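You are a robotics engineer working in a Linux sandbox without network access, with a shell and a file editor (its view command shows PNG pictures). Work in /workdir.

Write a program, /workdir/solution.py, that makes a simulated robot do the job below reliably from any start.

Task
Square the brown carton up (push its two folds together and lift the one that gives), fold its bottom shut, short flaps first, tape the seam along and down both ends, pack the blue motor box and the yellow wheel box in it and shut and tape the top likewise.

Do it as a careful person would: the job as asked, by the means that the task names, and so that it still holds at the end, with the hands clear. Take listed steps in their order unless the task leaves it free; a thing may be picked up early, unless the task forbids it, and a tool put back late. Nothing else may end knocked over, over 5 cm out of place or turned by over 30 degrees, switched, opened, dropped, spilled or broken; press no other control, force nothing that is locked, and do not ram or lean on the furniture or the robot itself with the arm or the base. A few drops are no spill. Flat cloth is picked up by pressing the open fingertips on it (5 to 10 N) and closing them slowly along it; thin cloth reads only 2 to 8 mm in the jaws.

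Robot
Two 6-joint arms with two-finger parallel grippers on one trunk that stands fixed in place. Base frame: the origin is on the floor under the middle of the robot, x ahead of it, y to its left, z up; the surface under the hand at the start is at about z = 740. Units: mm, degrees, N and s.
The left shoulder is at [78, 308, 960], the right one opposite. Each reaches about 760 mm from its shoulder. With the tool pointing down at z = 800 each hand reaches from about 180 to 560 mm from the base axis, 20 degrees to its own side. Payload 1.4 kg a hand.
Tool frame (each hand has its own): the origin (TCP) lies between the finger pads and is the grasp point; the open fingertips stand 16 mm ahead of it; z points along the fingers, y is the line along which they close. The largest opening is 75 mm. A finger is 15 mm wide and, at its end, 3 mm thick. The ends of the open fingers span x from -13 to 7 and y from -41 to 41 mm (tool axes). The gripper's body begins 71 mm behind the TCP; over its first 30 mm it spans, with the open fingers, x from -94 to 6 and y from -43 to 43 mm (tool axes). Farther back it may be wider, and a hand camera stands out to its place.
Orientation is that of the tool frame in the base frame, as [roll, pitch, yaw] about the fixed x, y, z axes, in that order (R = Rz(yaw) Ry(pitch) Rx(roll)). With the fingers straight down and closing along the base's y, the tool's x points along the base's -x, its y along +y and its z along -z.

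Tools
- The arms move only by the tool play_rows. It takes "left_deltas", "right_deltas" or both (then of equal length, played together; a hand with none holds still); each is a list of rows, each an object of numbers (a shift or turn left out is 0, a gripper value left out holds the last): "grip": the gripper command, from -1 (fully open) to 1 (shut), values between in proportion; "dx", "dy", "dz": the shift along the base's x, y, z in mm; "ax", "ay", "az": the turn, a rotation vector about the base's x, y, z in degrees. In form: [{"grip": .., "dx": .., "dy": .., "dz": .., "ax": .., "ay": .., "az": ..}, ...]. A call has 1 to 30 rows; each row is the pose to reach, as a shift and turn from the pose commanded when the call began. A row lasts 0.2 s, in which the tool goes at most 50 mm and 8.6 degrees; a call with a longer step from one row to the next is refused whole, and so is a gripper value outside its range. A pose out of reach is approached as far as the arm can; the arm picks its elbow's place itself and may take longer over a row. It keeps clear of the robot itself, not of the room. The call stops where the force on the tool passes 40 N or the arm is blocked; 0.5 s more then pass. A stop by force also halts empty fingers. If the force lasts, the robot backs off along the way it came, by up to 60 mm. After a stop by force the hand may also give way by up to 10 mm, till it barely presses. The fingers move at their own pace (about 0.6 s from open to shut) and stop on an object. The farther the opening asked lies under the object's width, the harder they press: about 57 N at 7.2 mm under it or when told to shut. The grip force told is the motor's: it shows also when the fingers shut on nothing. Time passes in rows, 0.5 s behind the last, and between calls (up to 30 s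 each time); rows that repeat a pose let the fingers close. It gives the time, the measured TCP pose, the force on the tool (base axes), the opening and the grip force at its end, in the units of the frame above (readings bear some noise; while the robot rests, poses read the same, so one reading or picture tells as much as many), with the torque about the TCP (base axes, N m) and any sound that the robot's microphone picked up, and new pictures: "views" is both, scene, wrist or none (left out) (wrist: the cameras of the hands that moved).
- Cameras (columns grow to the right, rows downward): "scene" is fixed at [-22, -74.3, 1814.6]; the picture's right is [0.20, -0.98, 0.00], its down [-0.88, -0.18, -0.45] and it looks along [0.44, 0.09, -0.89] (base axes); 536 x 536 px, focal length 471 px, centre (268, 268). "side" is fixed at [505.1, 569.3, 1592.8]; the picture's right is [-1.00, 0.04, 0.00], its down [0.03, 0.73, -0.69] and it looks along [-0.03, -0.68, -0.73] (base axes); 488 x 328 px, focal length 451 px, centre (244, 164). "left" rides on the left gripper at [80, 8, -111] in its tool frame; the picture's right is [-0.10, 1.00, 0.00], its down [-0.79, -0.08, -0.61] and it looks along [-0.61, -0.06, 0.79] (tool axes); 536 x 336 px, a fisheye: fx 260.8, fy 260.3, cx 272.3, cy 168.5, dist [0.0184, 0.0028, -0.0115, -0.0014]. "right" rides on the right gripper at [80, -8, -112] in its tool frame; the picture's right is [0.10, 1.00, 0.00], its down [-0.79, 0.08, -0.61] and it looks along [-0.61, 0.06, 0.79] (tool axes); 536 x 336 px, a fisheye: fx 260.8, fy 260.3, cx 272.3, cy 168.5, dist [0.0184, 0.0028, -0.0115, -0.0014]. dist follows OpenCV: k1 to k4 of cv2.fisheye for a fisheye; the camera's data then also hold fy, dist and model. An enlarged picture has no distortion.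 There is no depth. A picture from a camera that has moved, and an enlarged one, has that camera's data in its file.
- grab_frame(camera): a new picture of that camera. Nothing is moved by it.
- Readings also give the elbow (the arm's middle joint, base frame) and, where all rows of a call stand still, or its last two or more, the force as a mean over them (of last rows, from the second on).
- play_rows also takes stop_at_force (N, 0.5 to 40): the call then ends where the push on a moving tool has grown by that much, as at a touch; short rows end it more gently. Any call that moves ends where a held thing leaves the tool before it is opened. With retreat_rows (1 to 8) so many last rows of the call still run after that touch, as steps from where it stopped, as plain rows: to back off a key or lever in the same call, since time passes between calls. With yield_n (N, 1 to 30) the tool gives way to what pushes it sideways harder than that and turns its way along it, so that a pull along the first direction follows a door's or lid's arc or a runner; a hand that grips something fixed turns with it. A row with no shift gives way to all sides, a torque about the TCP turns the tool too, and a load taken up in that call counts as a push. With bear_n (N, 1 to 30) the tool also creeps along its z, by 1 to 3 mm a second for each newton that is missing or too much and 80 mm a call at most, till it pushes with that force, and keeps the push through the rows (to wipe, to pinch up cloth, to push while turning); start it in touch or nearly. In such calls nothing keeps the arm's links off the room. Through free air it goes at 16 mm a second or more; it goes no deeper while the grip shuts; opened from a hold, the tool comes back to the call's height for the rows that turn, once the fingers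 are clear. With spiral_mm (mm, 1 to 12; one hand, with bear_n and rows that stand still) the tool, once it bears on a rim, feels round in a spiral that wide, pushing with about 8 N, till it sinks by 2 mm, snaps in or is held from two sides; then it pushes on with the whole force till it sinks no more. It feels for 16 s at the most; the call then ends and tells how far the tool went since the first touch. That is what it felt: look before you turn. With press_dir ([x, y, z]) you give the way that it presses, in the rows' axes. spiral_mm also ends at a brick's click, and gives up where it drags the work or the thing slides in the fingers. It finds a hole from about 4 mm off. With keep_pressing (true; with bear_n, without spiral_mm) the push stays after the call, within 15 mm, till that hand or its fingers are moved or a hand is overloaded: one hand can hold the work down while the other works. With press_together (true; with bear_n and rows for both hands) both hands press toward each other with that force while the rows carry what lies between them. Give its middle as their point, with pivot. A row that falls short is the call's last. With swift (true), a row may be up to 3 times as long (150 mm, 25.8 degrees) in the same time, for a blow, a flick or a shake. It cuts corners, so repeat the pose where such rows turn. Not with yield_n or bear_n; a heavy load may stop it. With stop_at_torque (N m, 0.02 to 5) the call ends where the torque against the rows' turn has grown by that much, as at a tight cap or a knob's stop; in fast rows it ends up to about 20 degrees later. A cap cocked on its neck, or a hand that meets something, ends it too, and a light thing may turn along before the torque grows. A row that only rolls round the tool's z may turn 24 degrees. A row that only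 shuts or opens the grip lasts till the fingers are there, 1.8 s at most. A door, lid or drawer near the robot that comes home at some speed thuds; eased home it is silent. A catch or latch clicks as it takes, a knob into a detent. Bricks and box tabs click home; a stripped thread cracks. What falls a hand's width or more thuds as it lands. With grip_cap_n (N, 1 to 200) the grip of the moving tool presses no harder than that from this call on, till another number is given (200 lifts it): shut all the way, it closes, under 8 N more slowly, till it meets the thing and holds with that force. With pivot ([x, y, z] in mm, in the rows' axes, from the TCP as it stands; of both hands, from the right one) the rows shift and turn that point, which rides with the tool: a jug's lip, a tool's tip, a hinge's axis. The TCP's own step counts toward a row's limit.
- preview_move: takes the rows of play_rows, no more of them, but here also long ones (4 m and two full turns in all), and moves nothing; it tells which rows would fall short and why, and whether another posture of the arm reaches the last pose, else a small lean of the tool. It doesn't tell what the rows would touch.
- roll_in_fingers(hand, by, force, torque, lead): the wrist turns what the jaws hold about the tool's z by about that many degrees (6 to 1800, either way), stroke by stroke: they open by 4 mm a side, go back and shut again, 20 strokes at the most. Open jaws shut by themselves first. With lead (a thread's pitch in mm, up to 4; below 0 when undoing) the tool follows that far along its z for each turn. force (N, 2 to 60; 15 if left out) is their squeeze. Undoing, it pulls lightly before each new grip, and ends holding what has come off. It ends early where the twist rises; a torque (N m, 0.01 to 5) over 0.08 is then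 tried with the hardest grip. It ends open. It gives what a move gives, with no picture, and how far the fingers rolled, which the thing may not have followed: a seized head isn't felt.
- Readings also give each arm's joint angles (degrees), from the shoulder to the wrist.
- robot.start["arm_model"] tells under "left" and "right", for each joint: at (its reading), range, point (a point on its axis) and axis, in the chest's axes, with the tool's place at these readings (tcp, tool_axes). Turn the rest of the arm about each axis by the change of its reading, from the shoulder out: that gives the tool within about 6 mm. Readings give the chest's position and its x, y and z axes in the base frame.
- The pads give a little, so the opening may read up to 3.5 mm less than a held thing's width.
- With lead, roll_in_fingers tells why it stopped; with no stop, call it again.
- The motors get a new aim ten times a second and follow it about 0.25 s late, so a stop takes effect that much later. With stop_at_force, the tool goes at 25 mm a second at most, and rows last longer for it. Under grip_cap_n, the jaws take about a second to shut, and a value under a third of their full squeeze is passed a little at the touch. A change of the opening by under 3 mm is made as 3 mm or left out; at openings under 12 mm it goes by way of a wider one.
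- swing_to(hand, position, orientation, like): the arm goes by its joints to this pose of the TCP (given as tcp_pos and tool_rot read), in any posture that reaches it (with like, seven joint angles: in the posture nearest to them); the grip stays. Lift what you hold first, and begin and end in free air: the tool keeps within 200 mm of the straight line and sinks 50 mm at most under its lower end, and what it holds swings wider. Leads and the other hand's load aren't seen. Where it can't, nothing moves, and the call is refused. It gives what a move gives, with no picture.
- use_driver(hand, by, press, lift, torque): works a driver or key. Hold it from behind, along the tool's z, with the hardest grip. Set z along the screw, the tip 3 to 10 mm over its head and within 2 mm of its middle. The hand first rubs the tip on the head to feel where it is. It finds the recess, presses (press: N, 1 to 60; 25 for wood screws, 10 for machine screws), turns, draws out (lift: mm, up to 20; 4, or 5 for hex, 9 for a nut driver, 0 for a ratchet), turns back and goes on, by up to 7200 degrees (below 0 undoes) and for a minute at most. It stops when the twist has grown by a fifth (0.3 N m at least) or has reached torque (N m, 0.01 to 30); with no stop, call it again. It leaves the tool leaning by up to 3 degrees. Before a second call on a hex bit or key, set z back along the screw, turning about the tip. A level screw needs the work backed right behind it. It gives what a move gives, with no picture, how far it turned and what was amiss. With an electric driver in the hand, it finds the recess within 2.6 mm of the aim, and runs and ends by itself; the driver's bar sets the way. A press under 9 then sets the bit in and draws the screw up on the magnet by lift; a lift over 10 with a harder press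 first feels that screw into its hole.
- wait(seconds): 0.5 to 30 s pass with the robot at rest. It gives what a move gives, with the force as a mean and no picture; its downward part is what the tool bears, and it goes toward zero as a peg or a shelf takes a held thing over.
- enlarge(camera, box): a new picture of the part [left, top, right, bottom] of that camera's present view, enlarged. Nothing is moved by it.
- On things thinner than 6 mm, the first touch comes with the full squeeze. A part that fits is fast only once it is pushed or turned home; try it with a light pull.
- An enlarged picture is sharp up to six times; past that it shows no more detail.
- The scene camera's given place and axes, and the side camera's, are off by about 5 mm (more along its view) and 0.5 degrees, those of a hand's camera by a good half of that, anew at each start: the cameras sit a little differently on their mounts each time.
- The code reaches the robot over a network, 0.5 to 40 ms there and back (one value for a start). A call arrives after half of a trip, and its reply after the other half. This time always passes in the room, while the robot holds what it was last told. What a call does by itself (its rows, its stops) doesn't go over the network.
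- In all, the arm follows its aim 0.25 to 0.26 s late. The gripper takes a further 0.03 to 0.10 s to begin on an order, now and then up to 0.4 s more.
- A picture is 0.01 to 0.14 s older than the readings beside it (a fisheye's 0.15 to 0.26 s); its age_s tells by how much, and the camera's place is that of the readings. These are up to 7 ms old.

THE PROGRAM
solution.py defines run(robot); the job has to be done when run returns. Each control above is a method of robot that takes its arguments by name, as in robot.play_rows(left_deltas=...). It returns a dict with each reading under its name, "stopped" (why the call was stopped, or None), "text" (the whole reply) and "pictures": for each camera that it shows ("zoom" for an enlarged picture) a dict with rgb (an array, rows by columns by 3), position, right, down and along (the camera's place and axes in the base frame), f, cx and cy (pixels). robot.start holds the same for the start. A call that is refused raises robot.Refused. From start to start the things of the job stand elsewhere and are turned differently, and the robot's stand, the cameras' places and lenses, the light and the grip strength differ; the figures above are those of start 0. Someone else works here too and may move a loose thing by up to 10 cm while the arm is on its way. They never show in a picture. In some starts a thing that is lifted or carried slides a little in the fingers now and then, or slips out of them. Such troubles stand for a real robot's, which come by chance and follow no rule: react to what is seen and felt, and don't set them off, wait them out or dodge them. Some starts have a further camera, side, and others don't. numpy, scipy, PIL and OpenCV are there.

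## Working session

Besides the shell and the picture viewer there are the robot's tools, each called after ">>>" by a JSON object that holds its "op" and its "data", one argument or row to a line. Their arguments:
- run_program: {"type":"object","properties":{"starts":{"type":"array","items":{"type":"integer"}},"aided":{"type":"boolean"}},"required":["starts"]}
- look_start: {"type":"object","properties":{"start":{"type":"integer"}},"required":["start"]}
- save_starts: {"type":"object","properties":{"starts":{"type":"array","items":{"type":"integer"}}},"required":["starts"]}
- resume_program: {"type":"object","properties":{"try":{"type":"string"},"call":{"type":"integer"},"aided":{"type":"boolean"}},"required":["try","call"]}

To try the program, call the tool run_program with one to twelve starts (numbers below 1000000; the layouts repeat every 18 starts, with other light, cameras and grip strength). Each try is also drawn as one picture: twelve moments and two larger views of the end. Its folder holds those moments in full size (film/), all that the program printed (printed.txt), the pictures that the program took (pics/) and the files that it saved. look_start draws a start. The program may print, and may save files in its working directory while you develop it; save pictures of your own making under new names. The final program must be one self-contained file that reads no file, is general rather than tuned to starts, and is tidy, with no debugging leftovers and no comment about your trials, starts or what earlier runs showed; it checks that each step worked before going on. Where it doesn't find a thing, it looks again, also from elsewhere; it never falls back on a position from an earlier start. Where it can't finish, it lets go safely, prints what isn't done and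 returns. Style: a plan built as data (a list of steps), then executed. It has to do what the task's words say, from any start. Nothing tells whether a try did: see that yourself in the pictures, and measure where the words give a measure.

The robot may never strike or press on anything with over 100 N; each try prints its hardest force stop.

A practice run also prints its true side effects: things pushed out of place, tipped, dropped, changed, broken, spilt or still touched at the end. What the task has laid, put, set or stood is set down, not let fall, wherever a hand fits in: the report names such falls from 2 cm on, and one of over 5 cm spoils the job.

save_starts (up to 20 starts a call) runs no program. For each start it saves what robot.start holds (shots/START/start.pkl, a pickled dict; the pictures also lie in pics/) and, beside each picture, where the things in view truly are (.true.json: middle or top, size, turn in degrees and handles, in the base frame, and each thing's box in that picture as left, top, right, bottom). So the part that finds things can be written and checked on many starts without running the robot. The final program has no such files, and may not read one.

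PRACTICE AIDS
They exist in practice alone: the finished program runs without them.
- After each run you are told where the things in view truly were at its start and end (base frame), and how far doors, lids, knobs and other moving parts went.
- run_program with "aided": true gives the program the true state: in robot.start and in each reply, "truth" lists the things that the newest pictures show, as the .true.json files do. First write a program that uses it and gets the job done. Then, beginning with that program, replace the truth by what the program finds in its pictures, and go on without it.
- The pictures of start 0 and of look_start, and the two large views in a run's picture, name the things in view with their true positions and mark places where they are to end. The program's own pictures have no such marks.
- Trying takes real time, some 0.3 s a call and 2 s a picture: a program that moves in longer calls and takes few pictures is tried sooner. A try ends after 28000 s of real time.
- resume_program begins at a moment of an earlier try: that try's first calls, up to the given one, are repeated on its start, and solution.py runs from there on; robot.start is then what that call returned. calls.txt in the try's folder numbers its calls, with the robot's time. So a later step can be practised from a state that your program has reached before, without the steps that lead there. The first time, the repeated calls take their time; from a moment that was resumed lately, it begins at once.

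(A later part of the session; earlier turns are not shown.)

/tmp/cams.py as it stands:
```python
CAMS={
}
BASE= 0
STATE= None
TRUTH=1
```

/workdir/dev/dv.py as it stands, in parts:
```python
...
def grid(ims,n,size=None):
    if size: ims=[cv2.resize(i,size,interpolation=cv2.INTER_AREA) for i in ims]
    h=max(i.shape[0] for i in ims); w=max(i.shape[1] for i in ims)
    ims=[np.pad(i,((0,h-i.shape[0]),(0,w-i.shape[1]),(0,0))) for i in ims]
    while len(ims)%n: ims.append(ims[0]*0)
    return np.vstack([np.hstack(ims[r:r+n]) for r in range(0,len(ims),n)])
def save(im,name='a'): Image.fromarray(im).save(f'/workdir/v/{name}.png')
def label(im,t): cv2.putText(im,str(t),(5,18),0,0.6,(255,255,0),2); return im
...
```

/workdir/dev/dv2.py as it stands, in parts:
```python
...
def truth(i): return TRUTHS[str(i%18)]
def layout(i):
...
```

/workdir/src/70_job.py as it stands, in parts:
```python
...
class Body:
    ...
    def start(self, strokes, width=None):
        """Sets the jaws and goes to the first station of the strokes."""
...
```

```bash
cd /workdir && sed -n 1,280p src/70_job*
```

```text
# ---------------------------------------------------------------------------------------------- job

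REST = {'left': vec(-6, -4, 106, 78, 90, -6), 'right': vec(-38, 0, 104, 76, 90, -38)}


class Body:
    """Knows where the things are, and moves the arms among them."""

    def __init__(self, robot):
        self.hands = Hands(robot)
        self.eyes = Eyes(self.hands)
        self.bench = self.carton = self.gun = None
        self.boxes = {}
        self.load = {hand: () for hand in SIDE}
        self.rest = dict(REST)
        self.unsure = []

    def room(self, *without):
        things = [self.bench, self.gun, *self.boxes.values()]
        return TRUNK + self.unsure + [solid for thing in things for solid in (thing.bulk() if thing else ())
                                      if not any(thing is other for other in without)]

    def around(self, hand):
        """All that a hand has to keep clear of on its way."""
        other = OTHER[hand]
        return self.room() + (self.carton.bulk() if self.carton else []) \
            + arm_solids(other, self.hands.q(other), self.hands.width(other))

    def travel(self, goals, least=-3):
        """Brings the hands through free air to their joint angles, one after the other."""
        hands = self.hands
        goals = {hand: q for hand, q in goals.items() if np.abs(q - hands.q(hand)).max() > 0.3}
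        room = self.room() + (self.carton.bulk() if self.carton else [])
        options = []
        for order in (list(goals), list(goals)[::-1]):
            q = {hand: hands.q(hand) for hand in SIDE}
            legs = []
            for hand in order:
                other = arm_solids(OTHER[hand], q[OTHER[hand]], hands.width(OTHER[hand]))
                legs.append((hand, *route(hand, q[hand], goals[hand], room + other, hands.width(hand), self.load[hand])))
                q[hand] = goals[hand]
            options.append((min((clear for _, _, clear in legs), default=99), legs))
            if options[-1][0] > 12 or len(goals) < 2:
                break
        clear, legs = max(options, key=lambda option: option[0])
        if clear < 8: self.log('route', round(clear))  #dev
        if clear < least:
            raise Trouble('no free way for the arm')
        for hand, path, _ in legs:
            hands.follow({hand: path[2::2]}, pace=35)

    def withdraw(self, hands=SIDE):
        self.travel({hand: self.rest[hand] for hand in hands}, least=-60)

    def start(self, strokes, width=None):
        """Sets the jaws and goes to the first station of the strokes."""
        self.log('margins', {hand[0]: (round(s.margin), round(s.cost)) for hand, s in strokes.items()})  #dev
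        if min(stroke.margin for stroke in strokes.values()) < -3:
            raise Trouble('the hands cannot reach there')
        if width is not None:
            self.hands.jaws(strokes, width)
        self.travel({hand: stroke.q[0] for hand, stroke in strokes.items()})

    def play(self, strokes, first, last=None, pace=10, rest=0):
        self.hands.follow({hand: stroke.q[first:last] for hand, stroke in strokes.items()}, pace, rest)

    def look(self, *names):
        self.hands.wait(0.5)
        return self.eyes.look(*names)

    def peep(self, hand, points, facing=UP):
        """A picture of some points, taken by a hand from a posture that suits."""
        self.travel({hand: viewpoint(hand, self.rest[hand], self.around(hand), points, facing)})
        return self.look(hand)

    def find(self, name, thing, pictures):
        """Finds a thing anywhere on the table: in the given pictures, or else in new ones, patch by patch."""
        turns = range(-80, 81, 16) if thing.paint == 'card' else range(0, 360 if thing.paint == 'red' else 180, 20)
        patches = [('right', -400), ('left', 400), ('right', -130), ('left', 130), None]
        for patch in patches:
            match = seek(pictures, self.bench, thing._replace(yaw=self.bench.yaw), turns)
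            self.said('seek ' + name, match)  #dev
            if match.good:
                return match.thing
            if patch:
                hand, along = patch
                if not len(self.load[hand]):
                    pictures = pictures + self.peep(hand, outline([block(self.bench.at(along), self.bench.yaw, 300, 450, 0)]))
                    self.withdraw([hand])
        raise Trouble(f'the {name} is nowhere to be seen')

    def spot(self, name, thing, hand):
        """Looks for a small thing under a hand, and all over the table if it is not there."""
        pictures = self.look(hand, 'scene')
        turns = range(-40, 41, 20) if thing.paint == 'red' else range(-90, 90, 30)
        match = locate(pictures[:1], thing, turns=turns)
        self.said(name, match)  #dev
        return match.thing if match.good else self.find(name, thing, pictures)

    def inspect(self, *others):
        """Looks at the carton from three sides. It is taken to be as last known, or as one of the others."""
        self.withdraw()
        self.pictures = self.look('scene', *SIDE)
        match = choose(self.pictures, [self.carton, *others])
        self.said('carton', match)  #dev
        if not match.good:
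            raise Trouble('the carton does not look as it should')
        self.carton = match.thing
        return self.carton

    def approach(self, plan, width):
        """Goes to the start of the strokes that plan gives, and makes sure that the carton is still there."""
        for _ in range(4):
            known = self.carton
            strokes = plan()
            self.start(strokes, width)
            self.said('still', locate(self.look('scene', *SIDE), known), quiet=True)  #dev
            if same_place(locate(self.look('scene', *SIDE), known).thing, known):
                return strokes
            if same_place(self.inspect(), known):
                self.start(strokes, width)
                return strokes
        raise Trouble('the carton does not stay where it is')


class Job(Body):
    # ---- getting ready

    def find_table(self):
        """Raises the arms, one after the other, till the scene camera sees the leaflet on the table."""
        hands = self.hands
        for hand in ('right', 'left'):
            q = hands.q(hand)
            raised = vec(q[0], -15, 95, 78, 90, q[5])
            aside = vec(-38, -15, 95, 78, 90, -38) if hand == 'right' else raised
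            hands.follow({hand: [*np.linspace(q, raised, 4)[1:], *np.linspace(raised, aside, 5)[1:]]}, 35, rest=2)
            scene, left, right = self.look('scene', *SIDE)
            board, likeness = find_board(scene)
            if likeness > 0.2:
                self.bench = find_bench([(scene, 1), (left, 0.5), (right, 0.5)], board)
                self.unsure = [block(self.bench.at(), self.bench.yaw, 1300, 700, 130)]
                return
        raise Trouble('the table with the leaflet is nowhere to be seen')

    def calibrate(self):
        """Shows the leaflet to both hands from many sides, and works out the errors of joints and cameras."""
        hands, eyes = self.hands, self.eyes
        for count in (9, 10, 11):
            self.withdraw(['left'])
            self.travel({'right': vec(-38, -15, 95, 78, 90, -38)}, least=-60)
            shots = [eyes.shoot('scene')]
            scene = eyes.develop(*shots[0])
            board = find_board(scene)[0]
            self.bench = self.bench._replace(board=board)
            zoom = eyes.zoom(scene, board.spot(vec(-215, 215, -215, 215), vec(-5, -5, 310, 310)))
            master = Print(zoom, board, (np.abs(Print.RIGHT) < 205) & (np.abs(Print.HEIGHT - 150) < 145))
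            sightings = []
            for hand in SIDE:
                for q in varied_views(hand, hands.q(hand), self.around(hand), board, count):
                    with contextlib.suppress(Trouble):
                        self.travel({hand: q}, least=15)
                        hands.wait(1)
                        shots.append(eyes.shoot(hand))
                        pixels = master.follow(Print(eyes.develop(*shots[-1]), board))
                        if pixels:
                            sightings.append(Sighting(hand, shots[-1][2][hand][0], shots[-1][1], *pixels))
                self.withdraw([hand])
            self.log('sightings', [sum(s.hand == hand for s in sightings) for hand in SIDE])  #dev
            if min(sum(sighting.hand == hand for sighting in sightings) for hand in SIDE) >= 6:
                found = adjust(board, zoom.camera, sightings)
                self.log('miss %.2f' % found.miss, *(np.round(v, 1).tolist() for v in (found.scene, *found.offsets.values())))  #dev
                if found.miss < 0.9:
                    OFFSETS.update(found.offsets)
                    eyes.askew, eyes.seats = found.scene, found.seats
                    self.pictures = [eyes.develop(*shot) for shot in shots]
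                    return
        raise Trouble("the hands' pictures of the leaflet do not agree")

    def survey(self):
        """Finds the things, and settles where the work is to be done."""
        board = find_board(self.pictures[0])[0]
        self.bench = find_bench([(picture, 0.2 if k else 1) for k, picture in enumerate(self.pictures)], board)
        self.withdraw()
        pictures = self.look('scene', *SIDE) + self.pictures[1:]
        self.carton = self.find('carton', Sleeve(0 * UP, 0, 2), pictures)
        self.boxes = {name: self.find(name, box, pictures) for name, box in BOXES.items()}
        self.gun = self.gun_home = self.find('tape gun', Gun(0 * UP, 0), pictures)
        self.unsure = []
        room = TRUNK + self.bench.bulk()
        self.work, self.tape_yaw = work_place(room, self.bench)
        upright = Carton(self.work, square_yaw(self.work), 'top')
        standing = upright._replace(end='bottom').bulk()
        busy = [block(self.work + UP * TABLE, yaw, 520, 400, 700) for yaw in (45, 135)]
        self.rest = {hand: viewpoint(hand, REST[hand], room + busy, corners(standing[0]), stay=0.06) for hand in SIDE}
        self.packings = {name: packing_grips(room, upright, box, k == 0) for k, (name, box) in enumerate(self.boxes.items())}
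        staying = [box for name, box in self.boxes.items() if self.packable(name)]
        self.opening = opening_place(self.room(*self.boxes.values()), self.bench, self.work, self.carton, staying)
        self.log('W', self.work[:2], round(self.tape_yaw), 'O', self.opening.centre[:2], round(self.opening.yaw))  #dev

    def needed(self):
        """The patches of table that the work still takes."""
        patches = [block(self.work + UP * TABLE, yaw, 440, 185, 300) for yaw in (0, 45, 90, 135)]
        if isinstance(self.carton, Sleeve):
            parked = gun_place(self.room(self.gun, *self.boxes.values()), self.bench, self.work, self.gun)
            patches += [elbow_room(self.opening)] + [solid for pose in between(self.carton, self.opening)
                                                     + between(self.gun, parked) for solid in pose.bulk()]
        return patches

    def packable(self, name):
        box = self.boxes[name]
        return best_packing(self.room(box), box, self.packings[name]) is not None

    def clear_boxes(self):
        """Moves the boxes, nearest first, till each is out of the way and can be packed from where it is."""
        needed = self.needed()
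        for name in sorted(self.boxes, key=lambda name: radius('right', self.boxes[name].centre)):
            for hops in range(5):
                if self.packable(name) and not in_the_way(self.boxes[name], needed):
                    break
                if hops == 4:
                    raise Trouble(f'found no good place for the {name}')
                self.hop(name, needed)

    def hop(self, name, needed):
        def plan(box):
            packers = {grip.hand for grip, _ in self.packings[name]}
            return best_hop(self.room(box) + self.carton.bulk(), self.bench, box, needed, packers)

        _, grip, goal = self.take_box(name, plan)
        self.log('hop', name, tuple(grip), goal.centre[:2], round(goal.yaw))  #dev
        lay = {grip.hand: grasp_stroke(self.room(), goal, grip)}
        self.travel({grip.hand: lay[grip.hand].q[-1]})
        self.hands.follow({grip.hand: lay[grip.hand].q[3:1:-1]}, 8, rest=1)
        self.let_go(grip.hand, WIDEST)
        self.hands.follow({grip.hand: lay[grip.hand].q[1::-1]}, 15)
        self.boxes[name] = self.spot(name, goal, grip.hand)
        self.withdraw([grip.hand])

    def take_box(self, name, plan):
        """Picks a box up by the plan that is made for it; its second part is the hold."""
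        chosen = None
        for _ in range(4):
            box = self.boxes[name]
            chosen = chosen or plan(box)
            if chosen is None:
                raise Trouble(f'the {name} is out of reach')
            grip = chosen[1]
            self.withdraw([OTHER[grip.hand]])
            self.start({grip.hand: grasp_stroke(self.room(box), box, grip)}, WIDEST)
            self.boxes[name] = seen = self.spot(name, box, grip.hand)
            if same_place(seen, box, 25, 12):
                break
            chosen = None
        else:
            raise Trouble(f'the {name} does not stay where it is')
        grasp = {grip.hand: grasp_stroke(self.room(seen), seen, grip)}
        self.play(grasp, 0, 3, rest=1)
        self.hands.jaws([grip.hand], 0, grip_cap_n=25)
        self.play(grasp, 3)
        self.st('lifted', [grip.hand])  #dev
        if abs(self.hands.width(grip.hand) - seen.lengths[1]) > 12:
            raise Trouble(f'the {name} is not in the hand')
        del self.boxes[name]
        self.load[grip.hand] = grip.load(seen)
        return chosen

    def let_go(self, hand, width):
        self.hands.jaws([hand], width)
        self.load[hand] = ()

    # ---- from the flat carton to a standing one

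    def slide(self):
        """Slides the flat carton to where both hands reach its folds."""
        hands = self.hands
        for _ in range(5):
            flat = self.inspect()
            if same_place(flat, self.opening, 22, 4):
                return
            strokes = self.approach(lambda: slide_strokes(self.room(), self.carton, self.opening), 0)
```

```bash
cd /workdir && sed -n 281,540p src/70_job*; cat dev/head.py dev/mk2.sh dev/dry2.py
```

```text
            self.play(strokes, 1, 2)
            last = len(next(iter(strokes.values())).q) - 2
            trims = {hand: 0 * UP for hand in strokes}
            for k in [2, *range(2, last + 1), last, last]:
                hands.follow({hand: moved(hand, s.q[k], trims[hand]) for hand, s in strokes.items()}, 8, rest=2)
                for hand, s in strokes.items():
                    behind = (s.at[k] - hands.place(hand, s.point)) * FLAT
                    trims[hand] = trims[hand] + 0.7 * behind + 0.7 * (hands.lag(hand)[2] - 4.5) * UP
                self.st('slide', strokes)  #dev
            hands.relax(strokes)
            self.play(strokes, -1)
            self.carton = self.opening
        raise Trouble('the flat carton does not slide')

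    def square_up(self, height=10.5, force=22):
        """Pushes the two folds together, lifts the right one and carries it over till the carton stays square."""
        hands = self.hands
        hands.jaws(['left'], 0)
        hands.jaws(['right'], WIDEST)
        strokes = self.approach(lambda: {'left': anvil_stroke(self.room(), self.carton, force),
                                         'right': raise_stroke(self.room(), self.carton, force)}, None)
        anvil, lift = strokes['left'], strokes['right']
        self.play(strokes, 1, 3, pace=6, rest=2)
        self.st('table')  #dev
        along = self.carton.along
        wanted = hands.place('right', PAD_EDGE)[2] + height
        trim = 0 * UP
        for _ in range(16):
            hands.follow({'right': moved('right', lift.q[3], trim)}, 6, rest=2)
            tip = hands.place('right', PAD_EDGE)
            if -dot(hands.lag('right'), along) > 10:
                break
            trim = trim + 5 * along + 0.8 * (wanted - tip[2]) * UP
        else:
            raise Trouble('the finger missed the fold')
        self.log('h %.1f after %d' % (tip[2] - wanted + height, _))  #dev
        trim = along * dot(tip - lift.at[4], along) + UP * (wanted - TABLE - 11)
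        lift = lift._replace(q=moved('right', lift.q, trim))
        hands.follow({'left': anvil.q[3:7], 'right': lift.q[4:8]}, 6, rest=2)
        self.log('span', round(dot(hands.place('left', anvil.point) - hands.place('right', PAD_EDGE), along), 1)); self.st('push'); self.peek()  #dev
        hands.follow({'left': anvil.q[7], 'right': lift.q[8]}, 8)
        relief = 0.0
        for k, (angle, _, _) in enumerate(RAISING[1:], 9):
            spoke = mix(-along, UP, angle)
            hands.follow({'right': moved('right', lift.q[k], relief * UP)}, 8, rest=1)
            relief += max(dot(hands.lag('right'), spoke) - 4, 0)
            print('   %d:%.0f' % (angle, relief), end='')  #dev
            if angle == 102:
                self.play({'left': anvil}, 8)
        self.carton = self.carton._replace(angle=135)
        self.st('over'); self.peek()  #dev
        hands.wait(10)
        hands.follow({'right': moved('right', lift.q[-3:], relief * UP)}, 12)
        self.carton = self.carton._replace(angle=92)
        if abs(self.inspect(*(self.carton._replace(angle=angle) for angle in (2, 20, 45, 70, 82, 102))).angle - 92) > 15:
            raise Trouble('the carton did not stay square')

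    def swing(self, pins, lifted):
        """Pinches the carton between two finger tips and carries it along the pins, the first of which it
        reaches with the tips apart."""
        strokes = self.approach(lambda: swing_strokes(self.room(), pins()), 0)
        self.play(strokes, 1, 4, pace=6, rest=2)
        self.play(strokes, 4, 6, pace=6, rest=8)
        self.st('hanging'); self.peek()  #dev
        self.play(strokes, 6, -2, pace=6, rest=2)
        self.play(strokes, -2)
        before, self.carton = self.carton, lifted
        if self.inspect(before)[2:] != lifted[2:]:
            raise Trouble('the carton did not swing round')

    def stand_up(self):
        """Held off its middle, the lying carton swings round so that its bottom end is up."""
        goal = Carton(self.work, square_yaw(self.work), 'bottom')

        def pins():
            lying = self.carton
            pin = (lying.corner(1, 0) + lying.corner(-1, 1)) / 2 - 35 * lying.across
            return pin_path(pin, lying.yaw, 954, goal.at(0, 0, 171), goal.yaw, 4)

        self.swing(pins, goal)

    def turn_over(self):
        """Held under its middle, the standing carton swings right round."""
        self.turn_to(square_yaw(self.work))
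        goal = Carton(self.work, square_yaw(self.work), 'top')
        self.swing(lambda: pin_path(self.carton.at(0, -15, 96), self.carton.yaw, 900, goal.at(0, 10, 95), goal.yaw, 5), goal)

    def turn_to(self, yaw):
        for _ in range(3):
            if abs(self.carton.yaw - yaw) < 4:
                return
            self.play(self.approach(lambda: couple_strokes(self.room(), self.carton, yaw), 0), 1)
            self.carton = self.carton._replace(yaw=yaw)
            self.inspect()
        raise Trouble('the carton does not turn')

    # ---- flaps and tape

    def fold_short(self):
        strokes = self.approach(lambda: short_strokes(self.room(), self.carton), 40)
        self.play(strokes, 1, len(SHORT_FOLD), pace=8)
        self.st('short'); self.peek()  #dev
        self.hands.wait(10)
        self.play(strokes, len(SHORT_FOLD), pace=15)
        self.carton = self.carton._replace(short=80)
        self.inspect()
        self.log('short', flap_angles(views_of(self.pictures, self.carton, 60), self.carton, 'short').tolist())  #dev

    def fold_long(self):
        self.turn_to(self.tape_yaw)
        folded = len(LONG_FOLD)
        if self.carton.end == 'bottom':
            strokes = self.approach(lambda: {hand: long_stroke(self.room(), self.carton, hand) for hand in SIDE}, 0)
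            self.play(strokes, 1, folded - 1, pace=8)
        else:
            self.hands.jaws(['left'], 50)
            self.hands.jaws(['right'], 0)
            strokes = self.approach(lambda: {'left': hold_stroke(self.room(), self.carton),
                                             'right': long_stroke(self.room(), self.carton, 'right', 80)}, None)
            hold = strokes['left'].q
            self.hands.follow({'left': hold[1:4]}, 8)
            self.hands.follow({'left': hold[4:], 'right': strokes['right'].q[1:folded]}, 6)
            self.st('right long'); self.peek()  #dev
            self.hands.follow({'left': hold[2::-1]}, 15)
            strokes['left'] = long_stroke(self.room(), self.carton, 'left', 60)
            self.start({'left': strokes['left']}, 0)
            self.play({'left': strokes['left']}, 1, folded - 1, pace=6)
        self.st('long'); self.peek()  #dev
        self.hands.wait(10)
        self.play(strokes, folded, pace=15)
        self.carton = self.carton._replace(short=90, long=53)
        self.inspect()
        self.log('long', flap_angles(views_of(self.pictures, self.carton, 60), self.carton, 'long').tolist())  #dev

    def look_at_gun(self, plan, width):
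        """Goes to the start of the stroke that plan gives for the gun, and plans it anew for what the hand sees."""
        for _ in range(3):
            self.start({'right': plan()}, width)
            before, self.gun = self.gun, self.spot('tape gun', self.gun, 'right')
            if same_place(self.gun, before, 25, 10):
                return {'right': plan()}
        raise Trouble('the tape gun does not stay where it is')

    def drag_gun(self, goal):
        drag = self.look_at_gun(lambda: drag_stroke(self.room(self.gun), self.gun, goal), 50)
        self.play(drag, 0, 3, pace=8, rest=1)
        self.hands.jaws(['right'], 0, grip_cap_n=200)
        self.st('boss', ['right'])  #dev
        self.play(drag, 3, -1, pace=8, rest=1)
        self.hands.jaws(['right'], 50)
        self.play(drag, -1, pace=15)
        self.gun = self.spot('tape gun', goal, 'right')

    def take_gun(self):
        if gun_stroke(self.room(self.gun), self.gun, False).margin < 8:
            self.drag_gun(gun_place(self.room(self.gun), self.bench, self.work, self.gun))
        self.play(self.look_at_gun(lambda: gun_stroke(self.room(self.gun), self.gun, False), 45), 0, rest=1)
        self.hands.jaws(['right'], 0, grip_cap_n=200)
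        self.gun_rest, self.gun, self.load['right'] = self.gun, None, GUN_LOAD
        self.hands.follow({'right': gun_stroke(self.room(), self.gun_rest, True).q[1::-1]}, 12)
        self.st('gun', ['right'])  #dev

    def lay_gun_down(self):
        held, free = (gun_stroke(self.room(), self.gun_rest, held).q for held in (True, False))
        self.travel({'right': held[0]}, least=-60)
        self.hands.follow({'right': [held[1], held[2], free[2]]}, 8, rest=1)
        self.let_go('right', 45)
        self.hands.follow({'right': free[1::-1]}, 15)
        self.gun = self.spot('tape gun', self.gun_rest, 'right')

    def tape(self):
        """The left hand holds the long flaps down while the right one draws the gun over the seam."""
        hands = self.hands
        self.take_gun()
        shut = self.carton._replace(long=90)
        straddle, beside = ({'left': stroke} for stroke in steady_strokes(self.room(), shut))
        self.start(straddle, WIDEST)
        self.play(straddle, 1, 4, pace=8)
        self.carton = shut
        self.st('steady'); self.peek()  #dev
        tape = {'right': tape_stroke(self.room(), shut)}
        self.start(tape)
        self.play(tape, 1, 4, pace=6, rest=2)
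        self.st('far wall'); self.peek()  #dev
        self.play(tape, 4, len(TAPE_FAR), pace=6)
        self.st('lid'); self.peek()  #dev
        self.play(straddle, 4)
        hands.jaws(['left'], 0)
        self.play(beside, 0, 3)
        self.st('beside'); self.peek()  #dev
        self.play(tape, len(TAPE_FAR), -len(TAPE_CUT), pace=6)
        self.st('near wall'); self.peek()  #dev
        self.play(tape, -len(TAPE_CUT), pace=6)
        self.st('cut'); self.peek()  #dev
        self.play(beside, 3)
        self.withdraw(['left'])
        self.lay_gun_down()
        self.inspect(self.carton._replace(long=53))
        self.log('long', flap_angles(views_of(self.pictures, self.carton, 60), self.carton, 'long').tolist(), hands.heard)  #dev
        hands.heard = ''
        self.peep('right', outline([block(self.carton.lid - 124 * self.carton.along - 30 * UP, self.carton.yaw, 1, 100, 0)]), -self.carton.along); self.withdraw()  #dev

    def pack(self, name):
        first = len(self.boxes) == len(BOXES)

        def plan(box):
            room = self.room(box)
            return best_packing(room + self.carton.bulk(), box, packing_grips(room, self.carton, box, first))

        width = self.boxes[name].lengths[1]
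        _, grip, _, stroke = self.take_box(name, plan)
        self.log('pack', name, tuple(grip))  #dev
        pack = {grip.hand: stroke}
        self.start(pack)
        self.play(pack, 1, 6)
        self.st('down', [grip.hand])  #dev
        self.let_go(grip.hand, width + 10)
        if first:
            self.play(pack, 6, 7)
            self.hands.jaws([grip.hand], 0)
        self.play(pack, 6 + first)
        self.inspect()

    def return_gun(self):
        self.drag_gun(self.gun_home)
        self.withdraw()


PLAN = [
    ('find the table', Job.find_table),
    ('calibrate the arms and cameras', Job.calibrate),
    ('find the things', Job.survey),
    ('clear the work place', Job.clear_boxes),
    ('bring the flat carton within reach', Job.slide),
    ('square the carton up', Job.square_up),
    ('stand it with its bottom up', Job.stand_up),
    ('fold the short bottom flaps', Job.fold_short),
    ('fold the long bottom flaps', Job.fold_long),
    ('tape the bottom', Job.tape),
    ('turn the carton over', Job.turn_over),
    ('pack the blue motor box', Job.pack, 'blue motor box'),
    ('pack the yellow wheel box', Job.pack, 'yellow wheel box'),
    ('fold the short top flaps', Job.fold_short),
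    ('fold the long top flaps', Job.fold_long),
    ('tape the top', Job.tape),
    ('put the tape gun back', Job.return_gun),
]


# ===== dev =====
import json,traceback,time as _t
from PIL import Image
np.set_printoptions(precision=0,suppress=True,linewidth=170)
def enc(x):
    if isinstance(x,tuple) and hasattr(x,'_fields'): return {'NT':type(x).__name__,'v':[enc(v) for v in x]}
    if isinstance(x,np.ndarray): return {'A':x.tolist()}
    if isinstance(x,dict): return {'D':[[k,enc(v)] for k,v in x.items()]}
    if isinstance(x,tuple): return {'T':[enc(v) for v in x]}
    if isinstance(x,list): return [enc(v) for v in x]
    if isinstance(x,np.generic): return x.item()
    if x is None or isinstance(x,(int,float,str,bool)): return x
    return None
def dec(x):
    if isinstance(x,list): return [dec(v) for v in x]
    if not isinstance(x,dict): return x
    if 'NT' in x: return globals()[x['NT']](*dec(x['v']))
    if 'A' in x: return np.array(x['A'])
    if 'D' in x: return {k:dec(v) for k,v in x['D']}
    return tuple(dec(x['T']))
class Count:
    def __init__(s,r): s.r=r; s.n=BASE; s.start=r.start; s.Refused=getattr(r,'Refused',Exception); s.T={}; s.all={}; s.tr(r.start)
    def tr(s,r):
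        if r.get('pictures') and r.get('truth') is not None:
            s.T={t['name']:t for t in r['truth']}; s.all.update(s.T)
            with open('truth.jsonl','a') as f: f.write(json.dumps([s.n,list(r['pictures']),r['truth'],{h:[r.get(h+k) for k in('_tcp_pos','_tool_rot','_width')] for h in SIDE}])+'\n')
    def __getattr__(s,k):
        f=getattr(s.r,k)
        def g(**kw):
            s.n+=1; r=f(**kw); s.tr(r); return r
        return g
def true_carton(T,prior):
    P=lambda n:vec(*T['brown carton'+n]['centre'])
    ang=[T[k]['now'] for k in('brown carton left wall','brown carton right wall') if k in T] or [180-T[k]['now'] for k in ('brown carton back wall',) if k in T]
    if not ang: return None
    ang=ang[0]; ins=T.get('brown carton inside')
    y=(T.get('brown carton') or ins or {'yaw':prior.yaw})['yaw']; yaw=prior.yaw+wrap(y-prior.yaw,180); a=heading(yaw)
    if isinstance(prior,Sleeve):
        for n,off in (('',0),(' left wall',-120+85*cos(ang)),(' back wall',170*cos(ang)),(' right wall',120+85*cos(ang))):
            if 'brown carton'+n in T: return Sleeve(P(n)*FLAT+a*off,yaw,ang)
    pairs=[(P(u)+P(v))/2 for u,v in(('',' back wall'),(' left wall',' right wall')) if 'brown carton'+u in T and 'brown carton'+v in T]
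    c=pairs[0]*FLAT if pairs else vec(*ins['top'][:2],0)
    f=lambda ns:np.mean([T[k]['now'] for k in (f'brown carton {n} {prior.end} flap' for n in ns) if k in T] or [-1])
    return Carton(c,yaw,prior.end,f(('left','right')),f(('front','back')))
class TruthEyes:
    def __init__(s,hands): s.h=hands; s.r=hands.robot
    def survey(s):
        s.r.grab_frame(camera='scene')
        p=np.array(s.r.start['right_tcp_pos']+s.r.start['left_tcp_pos']); L=min(LAYOUTS,key=lambda l:size(vec(*l[0])-p))
        return tuple(dec(L[1])[k] for k in (0,1,3,2))
    def carton(s,prior):
        s.r.grab_frame(camera='scene'); c=true_carton(s.r.T,prior)
        print(f'  [{s.r.n}] saw',tuple(np.round(v) if not isinstance(v,str) else v for v in c)[0][:2],[round(float(v)) for v in c[1:] if not isinstance(v,str)],angles(s.r.T)); return c
    def unmoved(s,prior):
        s.r.grab_frame(camera='scene'); c=true_carton(s.r.T,prior)
        ok=c is None or size(c.centre-prior.centre)<10 and abs(c.yaw-prior.yaw)<4
        if not ok: print('  MOVED',c)
        return ok
    def box(s,name,prior,hand):
        s.r.grab_frame(camera=hand); t=s.r.T.get(name)
        if not t: print('  box unseen'); return prior
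        b=prior._replace(centre=vec(*t['centre'][:2],0),yaw=prior.yaw+wrap(t['yaw']-prior.yaw,180))
        if size(b.centre-prior.centre)>8 or abs(b.yaw-prior.yaw)>5 or t['tilt']: print('  box off',b.centre-prior.centre,round(b.yaw-prior.yaw),t['tilt'])
        return b
    def gun(s,prior):
        s.r.grab_frame(camera='right'); t=s.r.T.get('red tape gun')
        if not t: print('  gun unseen'); return prior
        g=Gun(vec(*t['centre'][:2],0),prior.yaw+wrap(t['yaw']-prior.yaw))
        if size(g.centre-prior.centre)>8 or abs(g.yaw-prior.yaw)>5 or t['tilt']: print('  gun off',g.centre-prior.centre,round(g.yaw-prior.yaw),t['tilt'])
        return g
if TRUTH: Eyes=TruthEyes
def angles(T):
    g=lambda *ns:'/'.join('%d'%T[k]['now'] if k in T else '-' for k in('brown carton '+n for n in ns))
    return f"w {g('left wall','right wall')} B {g('left bottom flap','right bottom flap','front bottom flap','back bottom flap')} T {g('left top flap','right top flap','front top flap','back top flap')}"
class Dev(Job):
    def __init__(s,robot):
        s.r=Count(robot); super().__init__(s.r); s.k=0; s.S=[]; s.loud=True
        if STATE:
            d=dec(STATE); s.hands.told=d.pop('told'); s.eyes.__dict__.update(d.pop('eyes_',{})); s.__dict__.update(d)
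    def keep(s,step):
        d={k:v for k,v in s.__dict__.items() if k not in('r','hands','eyes','k','S','loud')}; d['told']=s.hands.told; d['step']=step
        d['eyes_']={k:v for k,v in s.eyes.__dict__.items() if k not in('h','r','hands','robot') and enc(v) is not None}
        s.S.append((s.r.n,enc(d))); json.dump(s.S,open('state.json','w'))
    def log(s,*a):
        if a[0]!='margins' or s.loud or min(m for m,c in a[1].values())<0: print('  ',*a)
    def st(s,tag,hs=SIDE):
        if not s.loud: return
        o=f'  [{s.r.n}] {tag}'
        for h in hs:
            p,R=s.hands.pose(h); c=s.hands.told[h]
            o+=f" |{h[0]} p{p} e{p-c[0]} F{np.array(s.hands.read[h+'_contact_force'])} w{s.hands.width(h):.0f}"
        print(o,s.hands.heard)
    def peek(s,sz=500,cams=('scene',)):
        if not s.loud or s.carton is None: return
        at=s.carton.centre+UP*840
        for cam in cams:
            c=CAMS.get(cam) or s.r.start['pictures'].get(cam)
            if not c: continue
            d=at-c['position']; z=d@c['along']; px=np.array([c['cx']+c['f']*(d@c['right'])/z,c['cy']+c['f']*(d@c['down'])/z])
            H,W=c.get('hw') or c['rgb'].shape[:2]; hs=min(sz/2*c['f']/z,H/2-1); px=np.clip(px,[hs,hs],[W-hs,H-hs])
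            p=s.r.enlarge(camera=cam,box=[int(px[0]-hs),int(px[1]-hs),int(px[0]+hs),int(px[1]+hs)])['pictures']['zoom']
            s.k+=1; Image.fromarray(p['rgb']).save(f'x{s.k:02d}_{cam[:2]}.png')
        c=true_carton(s.r.T,s.carton)
        if c is not None: print(f'     x{s.k}',c.centre[:2],round(c.yaw),angles(s.r.T),s.r.T.get('brown carton',{}).get('tilt',''))
    def steps(s,last,loud=()):
        for k in range(getattr(s,'step',0),last):
            title,f,*a=PLAN[k]; s.keep(k); s.loud=k in loud; print(f'[{s.r.n}] {k} {title}')
            try: getattr(s,f.__name__)(*a)
            except Trouble as e: print('TROUBLE',e,traceback.format_exc().split('\n')[-8:-2:2]); s.loud=True; s.st('now'); s.peek(); return
        s.keep(last); print(f'[{s.r.n}] end')
#!/bin/bash
# mk2.sh EXP [RUN CALL]: solution.py = src/*.py + dev/head.py + dev/EXP.py ; env TRUTH=0 for real eyes
cd /workdir
python3 - <<Q > /tmp/cams.py
import pickle,json,glob,os
state=None; call=int('0$3'); cams={}
if '$2':
    d=glob.glob('runs/$2_*')[0]; i=int(d.split('start')[1])
    state=[e for e in json.load(open(d+'/state.json')) if e[0]==call][-1][1]
    for c in ('scene','side'):
        for f in sorted(glob.glob(d+f'/pics/*{c}.json'))[:1]+glob.glob(f'shots/{i}/pics/*{c}.json')[:1]:
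            cams.setdefault(c,json.load(open(f)))
print('CAMS={')
for c,p in cams.items():
    print(repr(c),':dict(',','.join(f"{k}=np.array({p[k]})" for k in ('position','right','down','along')),f",f={p['f']},cx={p['cx']},cy={p['cy']},hw={(int(2*p['cy']),int(2*p['cx']))}),")
print('}')
print('BASE=',call); print('STATE=',state); print('TRUTH=${TRUTH:-1}')
Q
cat src/*.py /tmp/cams.py dev/head.py > solution.py
if [ -f dev/$1.py ]; then cat dev/$1.py >> solution.py; else echo "def run(robot): Dev(robot).steps($1)" >> solution.py; fi
import sys,pickle,os,time
src=open('/workdir/solution.py').read(); os.chdir('/tmp'); exec(src)
class Mock:
    def __init__(s,i):
        s.start=pickle.load(open(f'/workdir/shots/{i}/start.pkl','rb')); s.st={k:v for k,v in s.start.items() if k!='pictures'}
        if STATE:
            for h,c in dec(STATE)['told'].items(): s.st[h+'_tcp_pos']=c[0]; s.st[h+'_tool_rot']=Rotation.from_matrix(np.array(c[1])).as_euler('xyz',degrees=True)
            s.start=dict(s.st)
    def play_rows(s,**kw):
        for h in SIDE:
            if h+'_deltas' in kw:
                r=kw[h+'_deltas'][-1]
                s.st[h+'_tcp_pos']=np.array(s.st[h+'_tcp_pos'])+[r[k] for k in('dx','dy','dz')]
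                s.st[h+'_tool_rot']=Rotation.from_matrix(turn([r[k] for k in('ax','ay','az')])@Rotation.from_euler('xyz',s.st[h+'_tool_rot'],degrees=True).as_matrix()).as_euler('xyz',degrees=True)
                if 'grip' in r: s.st[h+'_width']={25:50,200:23}.get(kw.get('grip_cap_n'),37.5*(1-r['grip']))
        return {**s.st,'stopped':None,'text':'heard: snap rip'}
    def wait(s,**kw): return {**s.st,'stopped':None,'text':''}
    def grab_frame(s,camera): return s.st
class Eyes(TruthEyes):
    def carton(s,p): return p
    def unmoved(s,p): return True
    def box(s,n,p,h): return p
    def gun(s,p): return p
Dev.peek=Dev.st=lambda *a,**k:None
for i in eval(sys.argv[1] if len(sys.argv)>1 else '[9]'):
    print('=== start',i); t=time.time(); run(Mock(i)); print('dry ok %.0f s'%(time.time()-t))
```

```bash
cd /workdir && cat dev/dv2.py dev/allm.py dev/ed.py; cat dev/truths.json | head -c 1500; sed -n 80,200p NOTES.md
```

```text
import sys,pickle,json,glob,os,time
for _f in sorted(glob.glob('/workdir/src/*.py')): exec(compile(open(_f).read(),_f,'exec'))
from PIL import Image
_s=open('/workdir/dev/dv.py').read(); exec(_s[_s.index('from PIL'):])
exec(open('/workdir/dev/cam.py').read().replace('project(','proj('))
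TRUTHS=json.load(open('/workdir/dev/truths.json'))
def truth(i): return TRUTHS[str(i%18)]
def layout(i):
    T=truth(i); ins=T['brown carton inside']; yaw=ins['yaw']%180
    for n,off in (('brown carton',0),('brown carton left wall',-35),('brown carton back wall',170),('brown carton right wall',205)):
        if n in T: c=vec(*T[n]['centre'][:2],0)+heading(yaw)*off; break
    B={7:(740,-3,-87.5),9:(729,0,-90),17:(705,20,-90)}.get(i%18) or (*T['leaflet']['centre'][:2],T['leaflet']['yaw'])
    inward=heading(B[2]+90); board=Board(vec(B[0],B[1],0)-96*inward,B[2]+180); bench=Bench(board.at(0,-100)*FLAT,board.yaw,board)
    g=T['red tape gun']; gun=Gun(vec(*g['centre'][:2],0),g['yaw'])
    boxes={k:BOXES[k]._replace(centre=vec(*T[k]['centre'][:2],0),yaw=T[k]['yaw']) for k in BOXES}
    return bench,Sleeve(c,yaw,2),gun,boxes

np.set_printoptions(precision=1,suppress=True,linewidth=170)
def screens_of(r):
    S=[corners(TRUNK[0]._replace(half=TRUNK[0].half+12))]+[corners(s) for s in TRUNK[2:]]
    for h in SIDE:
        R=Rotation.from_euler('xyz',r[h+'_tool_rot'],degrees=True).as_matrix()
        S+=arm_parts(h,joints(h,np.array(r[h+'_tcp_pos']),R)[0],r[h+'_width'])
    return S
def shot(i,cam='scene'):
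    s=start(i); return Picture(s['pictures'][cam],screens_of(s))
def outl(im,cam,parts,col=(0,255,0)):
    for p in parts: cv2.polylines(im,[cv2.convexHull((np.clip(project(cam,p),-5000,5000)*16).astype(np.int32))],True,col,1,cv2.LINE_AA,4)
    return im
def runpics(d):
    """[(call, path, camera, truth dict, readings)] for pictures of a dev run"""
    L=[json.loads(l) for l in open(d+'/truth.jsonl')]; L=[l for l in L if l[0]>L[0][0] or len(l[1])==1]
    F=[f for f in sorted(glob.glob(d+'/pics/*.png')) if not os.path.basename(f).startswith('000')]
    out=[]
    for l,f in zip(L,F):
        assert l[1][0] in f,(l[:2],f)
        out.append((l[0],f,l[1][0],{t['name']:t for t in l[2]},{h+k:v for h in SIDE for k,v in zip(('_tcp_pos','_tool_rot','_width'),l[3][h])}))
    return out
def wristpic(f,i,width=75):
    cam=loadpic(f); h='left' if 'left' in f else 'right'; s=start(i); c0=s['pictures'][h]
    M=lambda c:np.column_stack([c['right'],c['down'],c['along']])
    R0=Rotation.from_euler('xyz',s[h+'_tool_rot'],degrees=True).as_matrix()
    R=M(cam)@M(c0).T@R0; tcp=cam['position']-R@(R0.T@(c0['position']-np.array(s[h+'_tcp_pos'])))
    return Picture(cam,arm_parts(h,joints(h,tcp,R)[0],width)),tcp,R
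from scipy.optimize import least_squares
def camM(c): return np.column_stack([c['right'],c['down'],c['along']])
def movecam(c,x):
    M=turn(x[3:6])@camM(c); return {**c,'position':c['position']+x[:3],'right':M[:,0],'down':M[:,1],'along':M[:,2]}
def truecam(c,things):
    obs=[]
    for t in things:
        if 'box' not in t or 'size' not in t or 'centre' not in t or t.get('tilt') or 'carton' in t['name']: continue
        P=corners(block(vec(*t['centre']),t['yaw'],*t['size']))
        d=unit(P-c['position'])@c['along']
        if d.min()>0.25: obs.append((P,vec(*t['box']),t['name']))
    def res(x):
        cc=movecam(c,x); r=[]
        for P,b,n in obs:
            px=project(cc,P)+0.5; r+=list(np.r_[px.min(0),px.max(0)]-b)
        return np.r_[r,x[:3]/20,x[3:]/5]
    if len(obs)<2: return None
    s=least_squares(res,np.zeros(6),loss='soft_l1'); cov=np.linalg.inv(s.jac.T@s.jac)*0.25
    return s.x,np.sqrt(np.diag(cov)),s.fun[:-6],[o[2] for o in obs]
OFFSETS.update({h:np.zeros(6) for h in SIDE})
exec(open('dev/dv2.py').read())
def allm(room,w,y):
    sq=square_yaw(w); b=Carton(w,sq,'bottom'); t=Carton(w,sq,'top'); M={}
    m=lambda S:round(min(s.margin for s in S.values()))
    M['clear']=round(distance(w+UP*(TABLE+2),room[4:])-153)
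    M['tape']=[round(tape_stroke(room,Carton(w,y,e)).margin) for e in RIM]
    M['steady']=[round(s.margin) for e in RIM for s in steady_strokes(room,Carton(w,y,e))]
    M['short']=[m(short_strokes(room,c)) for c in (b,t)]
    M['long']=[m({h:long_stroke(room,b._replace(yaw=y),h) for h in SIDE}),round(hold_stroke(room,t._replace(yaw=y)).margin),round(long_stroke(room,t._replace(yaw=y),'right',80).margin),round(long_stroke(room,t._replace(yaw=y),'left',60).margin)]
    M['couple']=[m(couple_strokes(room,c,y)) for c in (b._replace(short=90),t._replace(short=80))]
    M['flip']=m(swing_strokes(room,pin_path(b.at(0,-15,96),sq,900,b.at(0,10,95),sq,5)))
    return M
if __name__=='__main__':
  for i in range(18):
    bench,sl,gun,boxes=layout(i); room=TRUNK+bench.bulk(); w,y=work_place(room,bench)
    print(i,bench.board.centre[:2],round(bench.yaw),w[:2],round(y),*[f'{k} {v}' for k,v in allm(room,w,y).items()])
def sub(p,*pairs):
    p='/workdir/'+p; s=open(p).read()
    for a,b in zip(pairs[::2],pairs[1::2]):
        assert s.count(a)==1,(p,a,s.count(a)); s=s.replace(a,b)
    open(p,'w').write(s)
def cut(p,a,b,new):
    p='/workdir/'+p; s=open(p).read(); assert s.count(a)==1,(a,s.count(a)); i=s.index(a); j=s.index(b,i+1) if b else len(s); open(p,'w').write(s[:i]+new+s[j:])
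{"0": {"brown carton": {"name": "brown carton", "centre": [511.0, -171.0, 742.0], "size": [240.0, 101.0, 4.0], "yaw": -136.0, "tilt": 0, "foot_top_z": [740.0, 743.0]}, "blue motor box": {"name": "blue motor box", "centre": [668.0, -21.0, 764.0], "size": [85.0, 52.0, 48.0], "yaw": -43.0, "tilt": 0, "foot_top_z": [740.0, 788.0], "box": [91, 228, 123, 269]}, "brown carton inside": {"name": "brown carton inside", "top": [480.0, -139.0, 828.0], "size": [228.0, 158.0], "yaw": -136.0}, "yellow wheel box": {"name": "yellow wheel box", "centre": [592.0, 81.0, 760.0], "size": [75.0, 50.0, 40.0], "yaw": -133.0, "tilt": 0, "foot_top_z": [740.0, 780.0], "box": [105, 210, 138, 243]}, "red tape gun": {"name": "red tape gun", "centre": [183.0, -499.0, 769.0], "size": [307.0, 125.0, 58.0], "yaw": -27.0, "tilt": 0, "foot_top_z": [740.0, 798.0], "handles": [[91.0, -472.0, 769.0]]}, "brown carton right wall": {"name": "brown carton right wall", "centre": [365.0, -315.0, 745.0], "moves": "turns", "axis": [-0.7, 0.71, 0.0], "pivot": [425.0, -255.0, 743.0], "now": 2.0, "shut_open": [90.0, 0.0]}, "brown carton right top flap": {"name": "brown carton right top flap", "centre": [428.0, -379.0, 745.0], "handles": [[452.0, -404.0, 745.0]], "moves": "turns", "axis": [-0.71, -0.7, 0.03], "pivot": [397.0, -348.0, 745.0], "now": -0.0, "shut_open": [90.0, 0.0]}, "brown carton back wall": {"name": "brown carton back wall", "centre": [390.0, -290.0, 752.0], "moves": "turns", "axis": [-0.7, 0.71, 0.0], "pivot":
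```

```bash
cd /workdir && cat > /tmp/a.py <<'E'
exec(open('dev/dv2.py').read())
ims=[label(start(i)['pictures']['scene']['rgb'].copy(),str(i)) for i in (3,4,13,17)]
save(grid(ims,2))
for i in (3,4,13,17):
    b,s,g,bx=layout(i); print(i,b.board.centre,b.board.yaw,'flat',s.centre,s.yaw,'gun',g.centre,g.yaw,[(k[:4],v.centre[:2]) for k,v in bx.items()])
print(truth(4).keys()); print(truth(4)['leaflet'])
E
python3 /tmp/a.py
```

```text
3 [568.1  -2.4   0. ] 92.0 flat [383.  92.   0.] 71.0 gun [ 401. -357.    0.] 24.0 [('blue', array([518., 289.])), ('yell', array([270., 397.]))]
4 [499.1 -93.4   0. ] 92.0 flat [260.   2.   0.] 113.0 gun [ 371. -413.    0.] 11.0 [('blue', array([407., 360.])), ('yell', array([312., 227.]))]
13 [601.  55.   0.] 90.0 flat [351. 121.   0.] 98.0 gun [ 480. -366.    0.] 34.0 [('blue', array([336., 425.])), ('yell', array([579., 337.]))]
17 [609.  20.   0.] 90 flat [355. 100.   0.] 88.0 gun [ 545. -336.    0.] -3.0 [('blue', array([532., 264.])), ('yell', array([556., 453.]))]
dict_keys(['brown carton', 'blue motor box', 'brown carton inside', 'yellow wheel box', 'red tape gun', 'brown carton right bottom flap', 'brown carton back bottom flap', 'brown carton left top flap', 'brown carton back wall', 'brown carton front top flap', 'brown carton left wall', 'brown carton back top flap', 'brown carton left bottom flap', 'brown carton front bottom flap', 'leaflet', 'brown carton right wall', 'brown carton right top flap'])
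{'name': 'leaflet', 'centre': [595.0, -90.0, 873.0], 'size': [420.0, 193.0, 265.0], 'yaw': -88.0, 'tilt': 0, 'foot_top_z': [740.0, 1005.0], 'box': [29, 175, 238, 356]}
```

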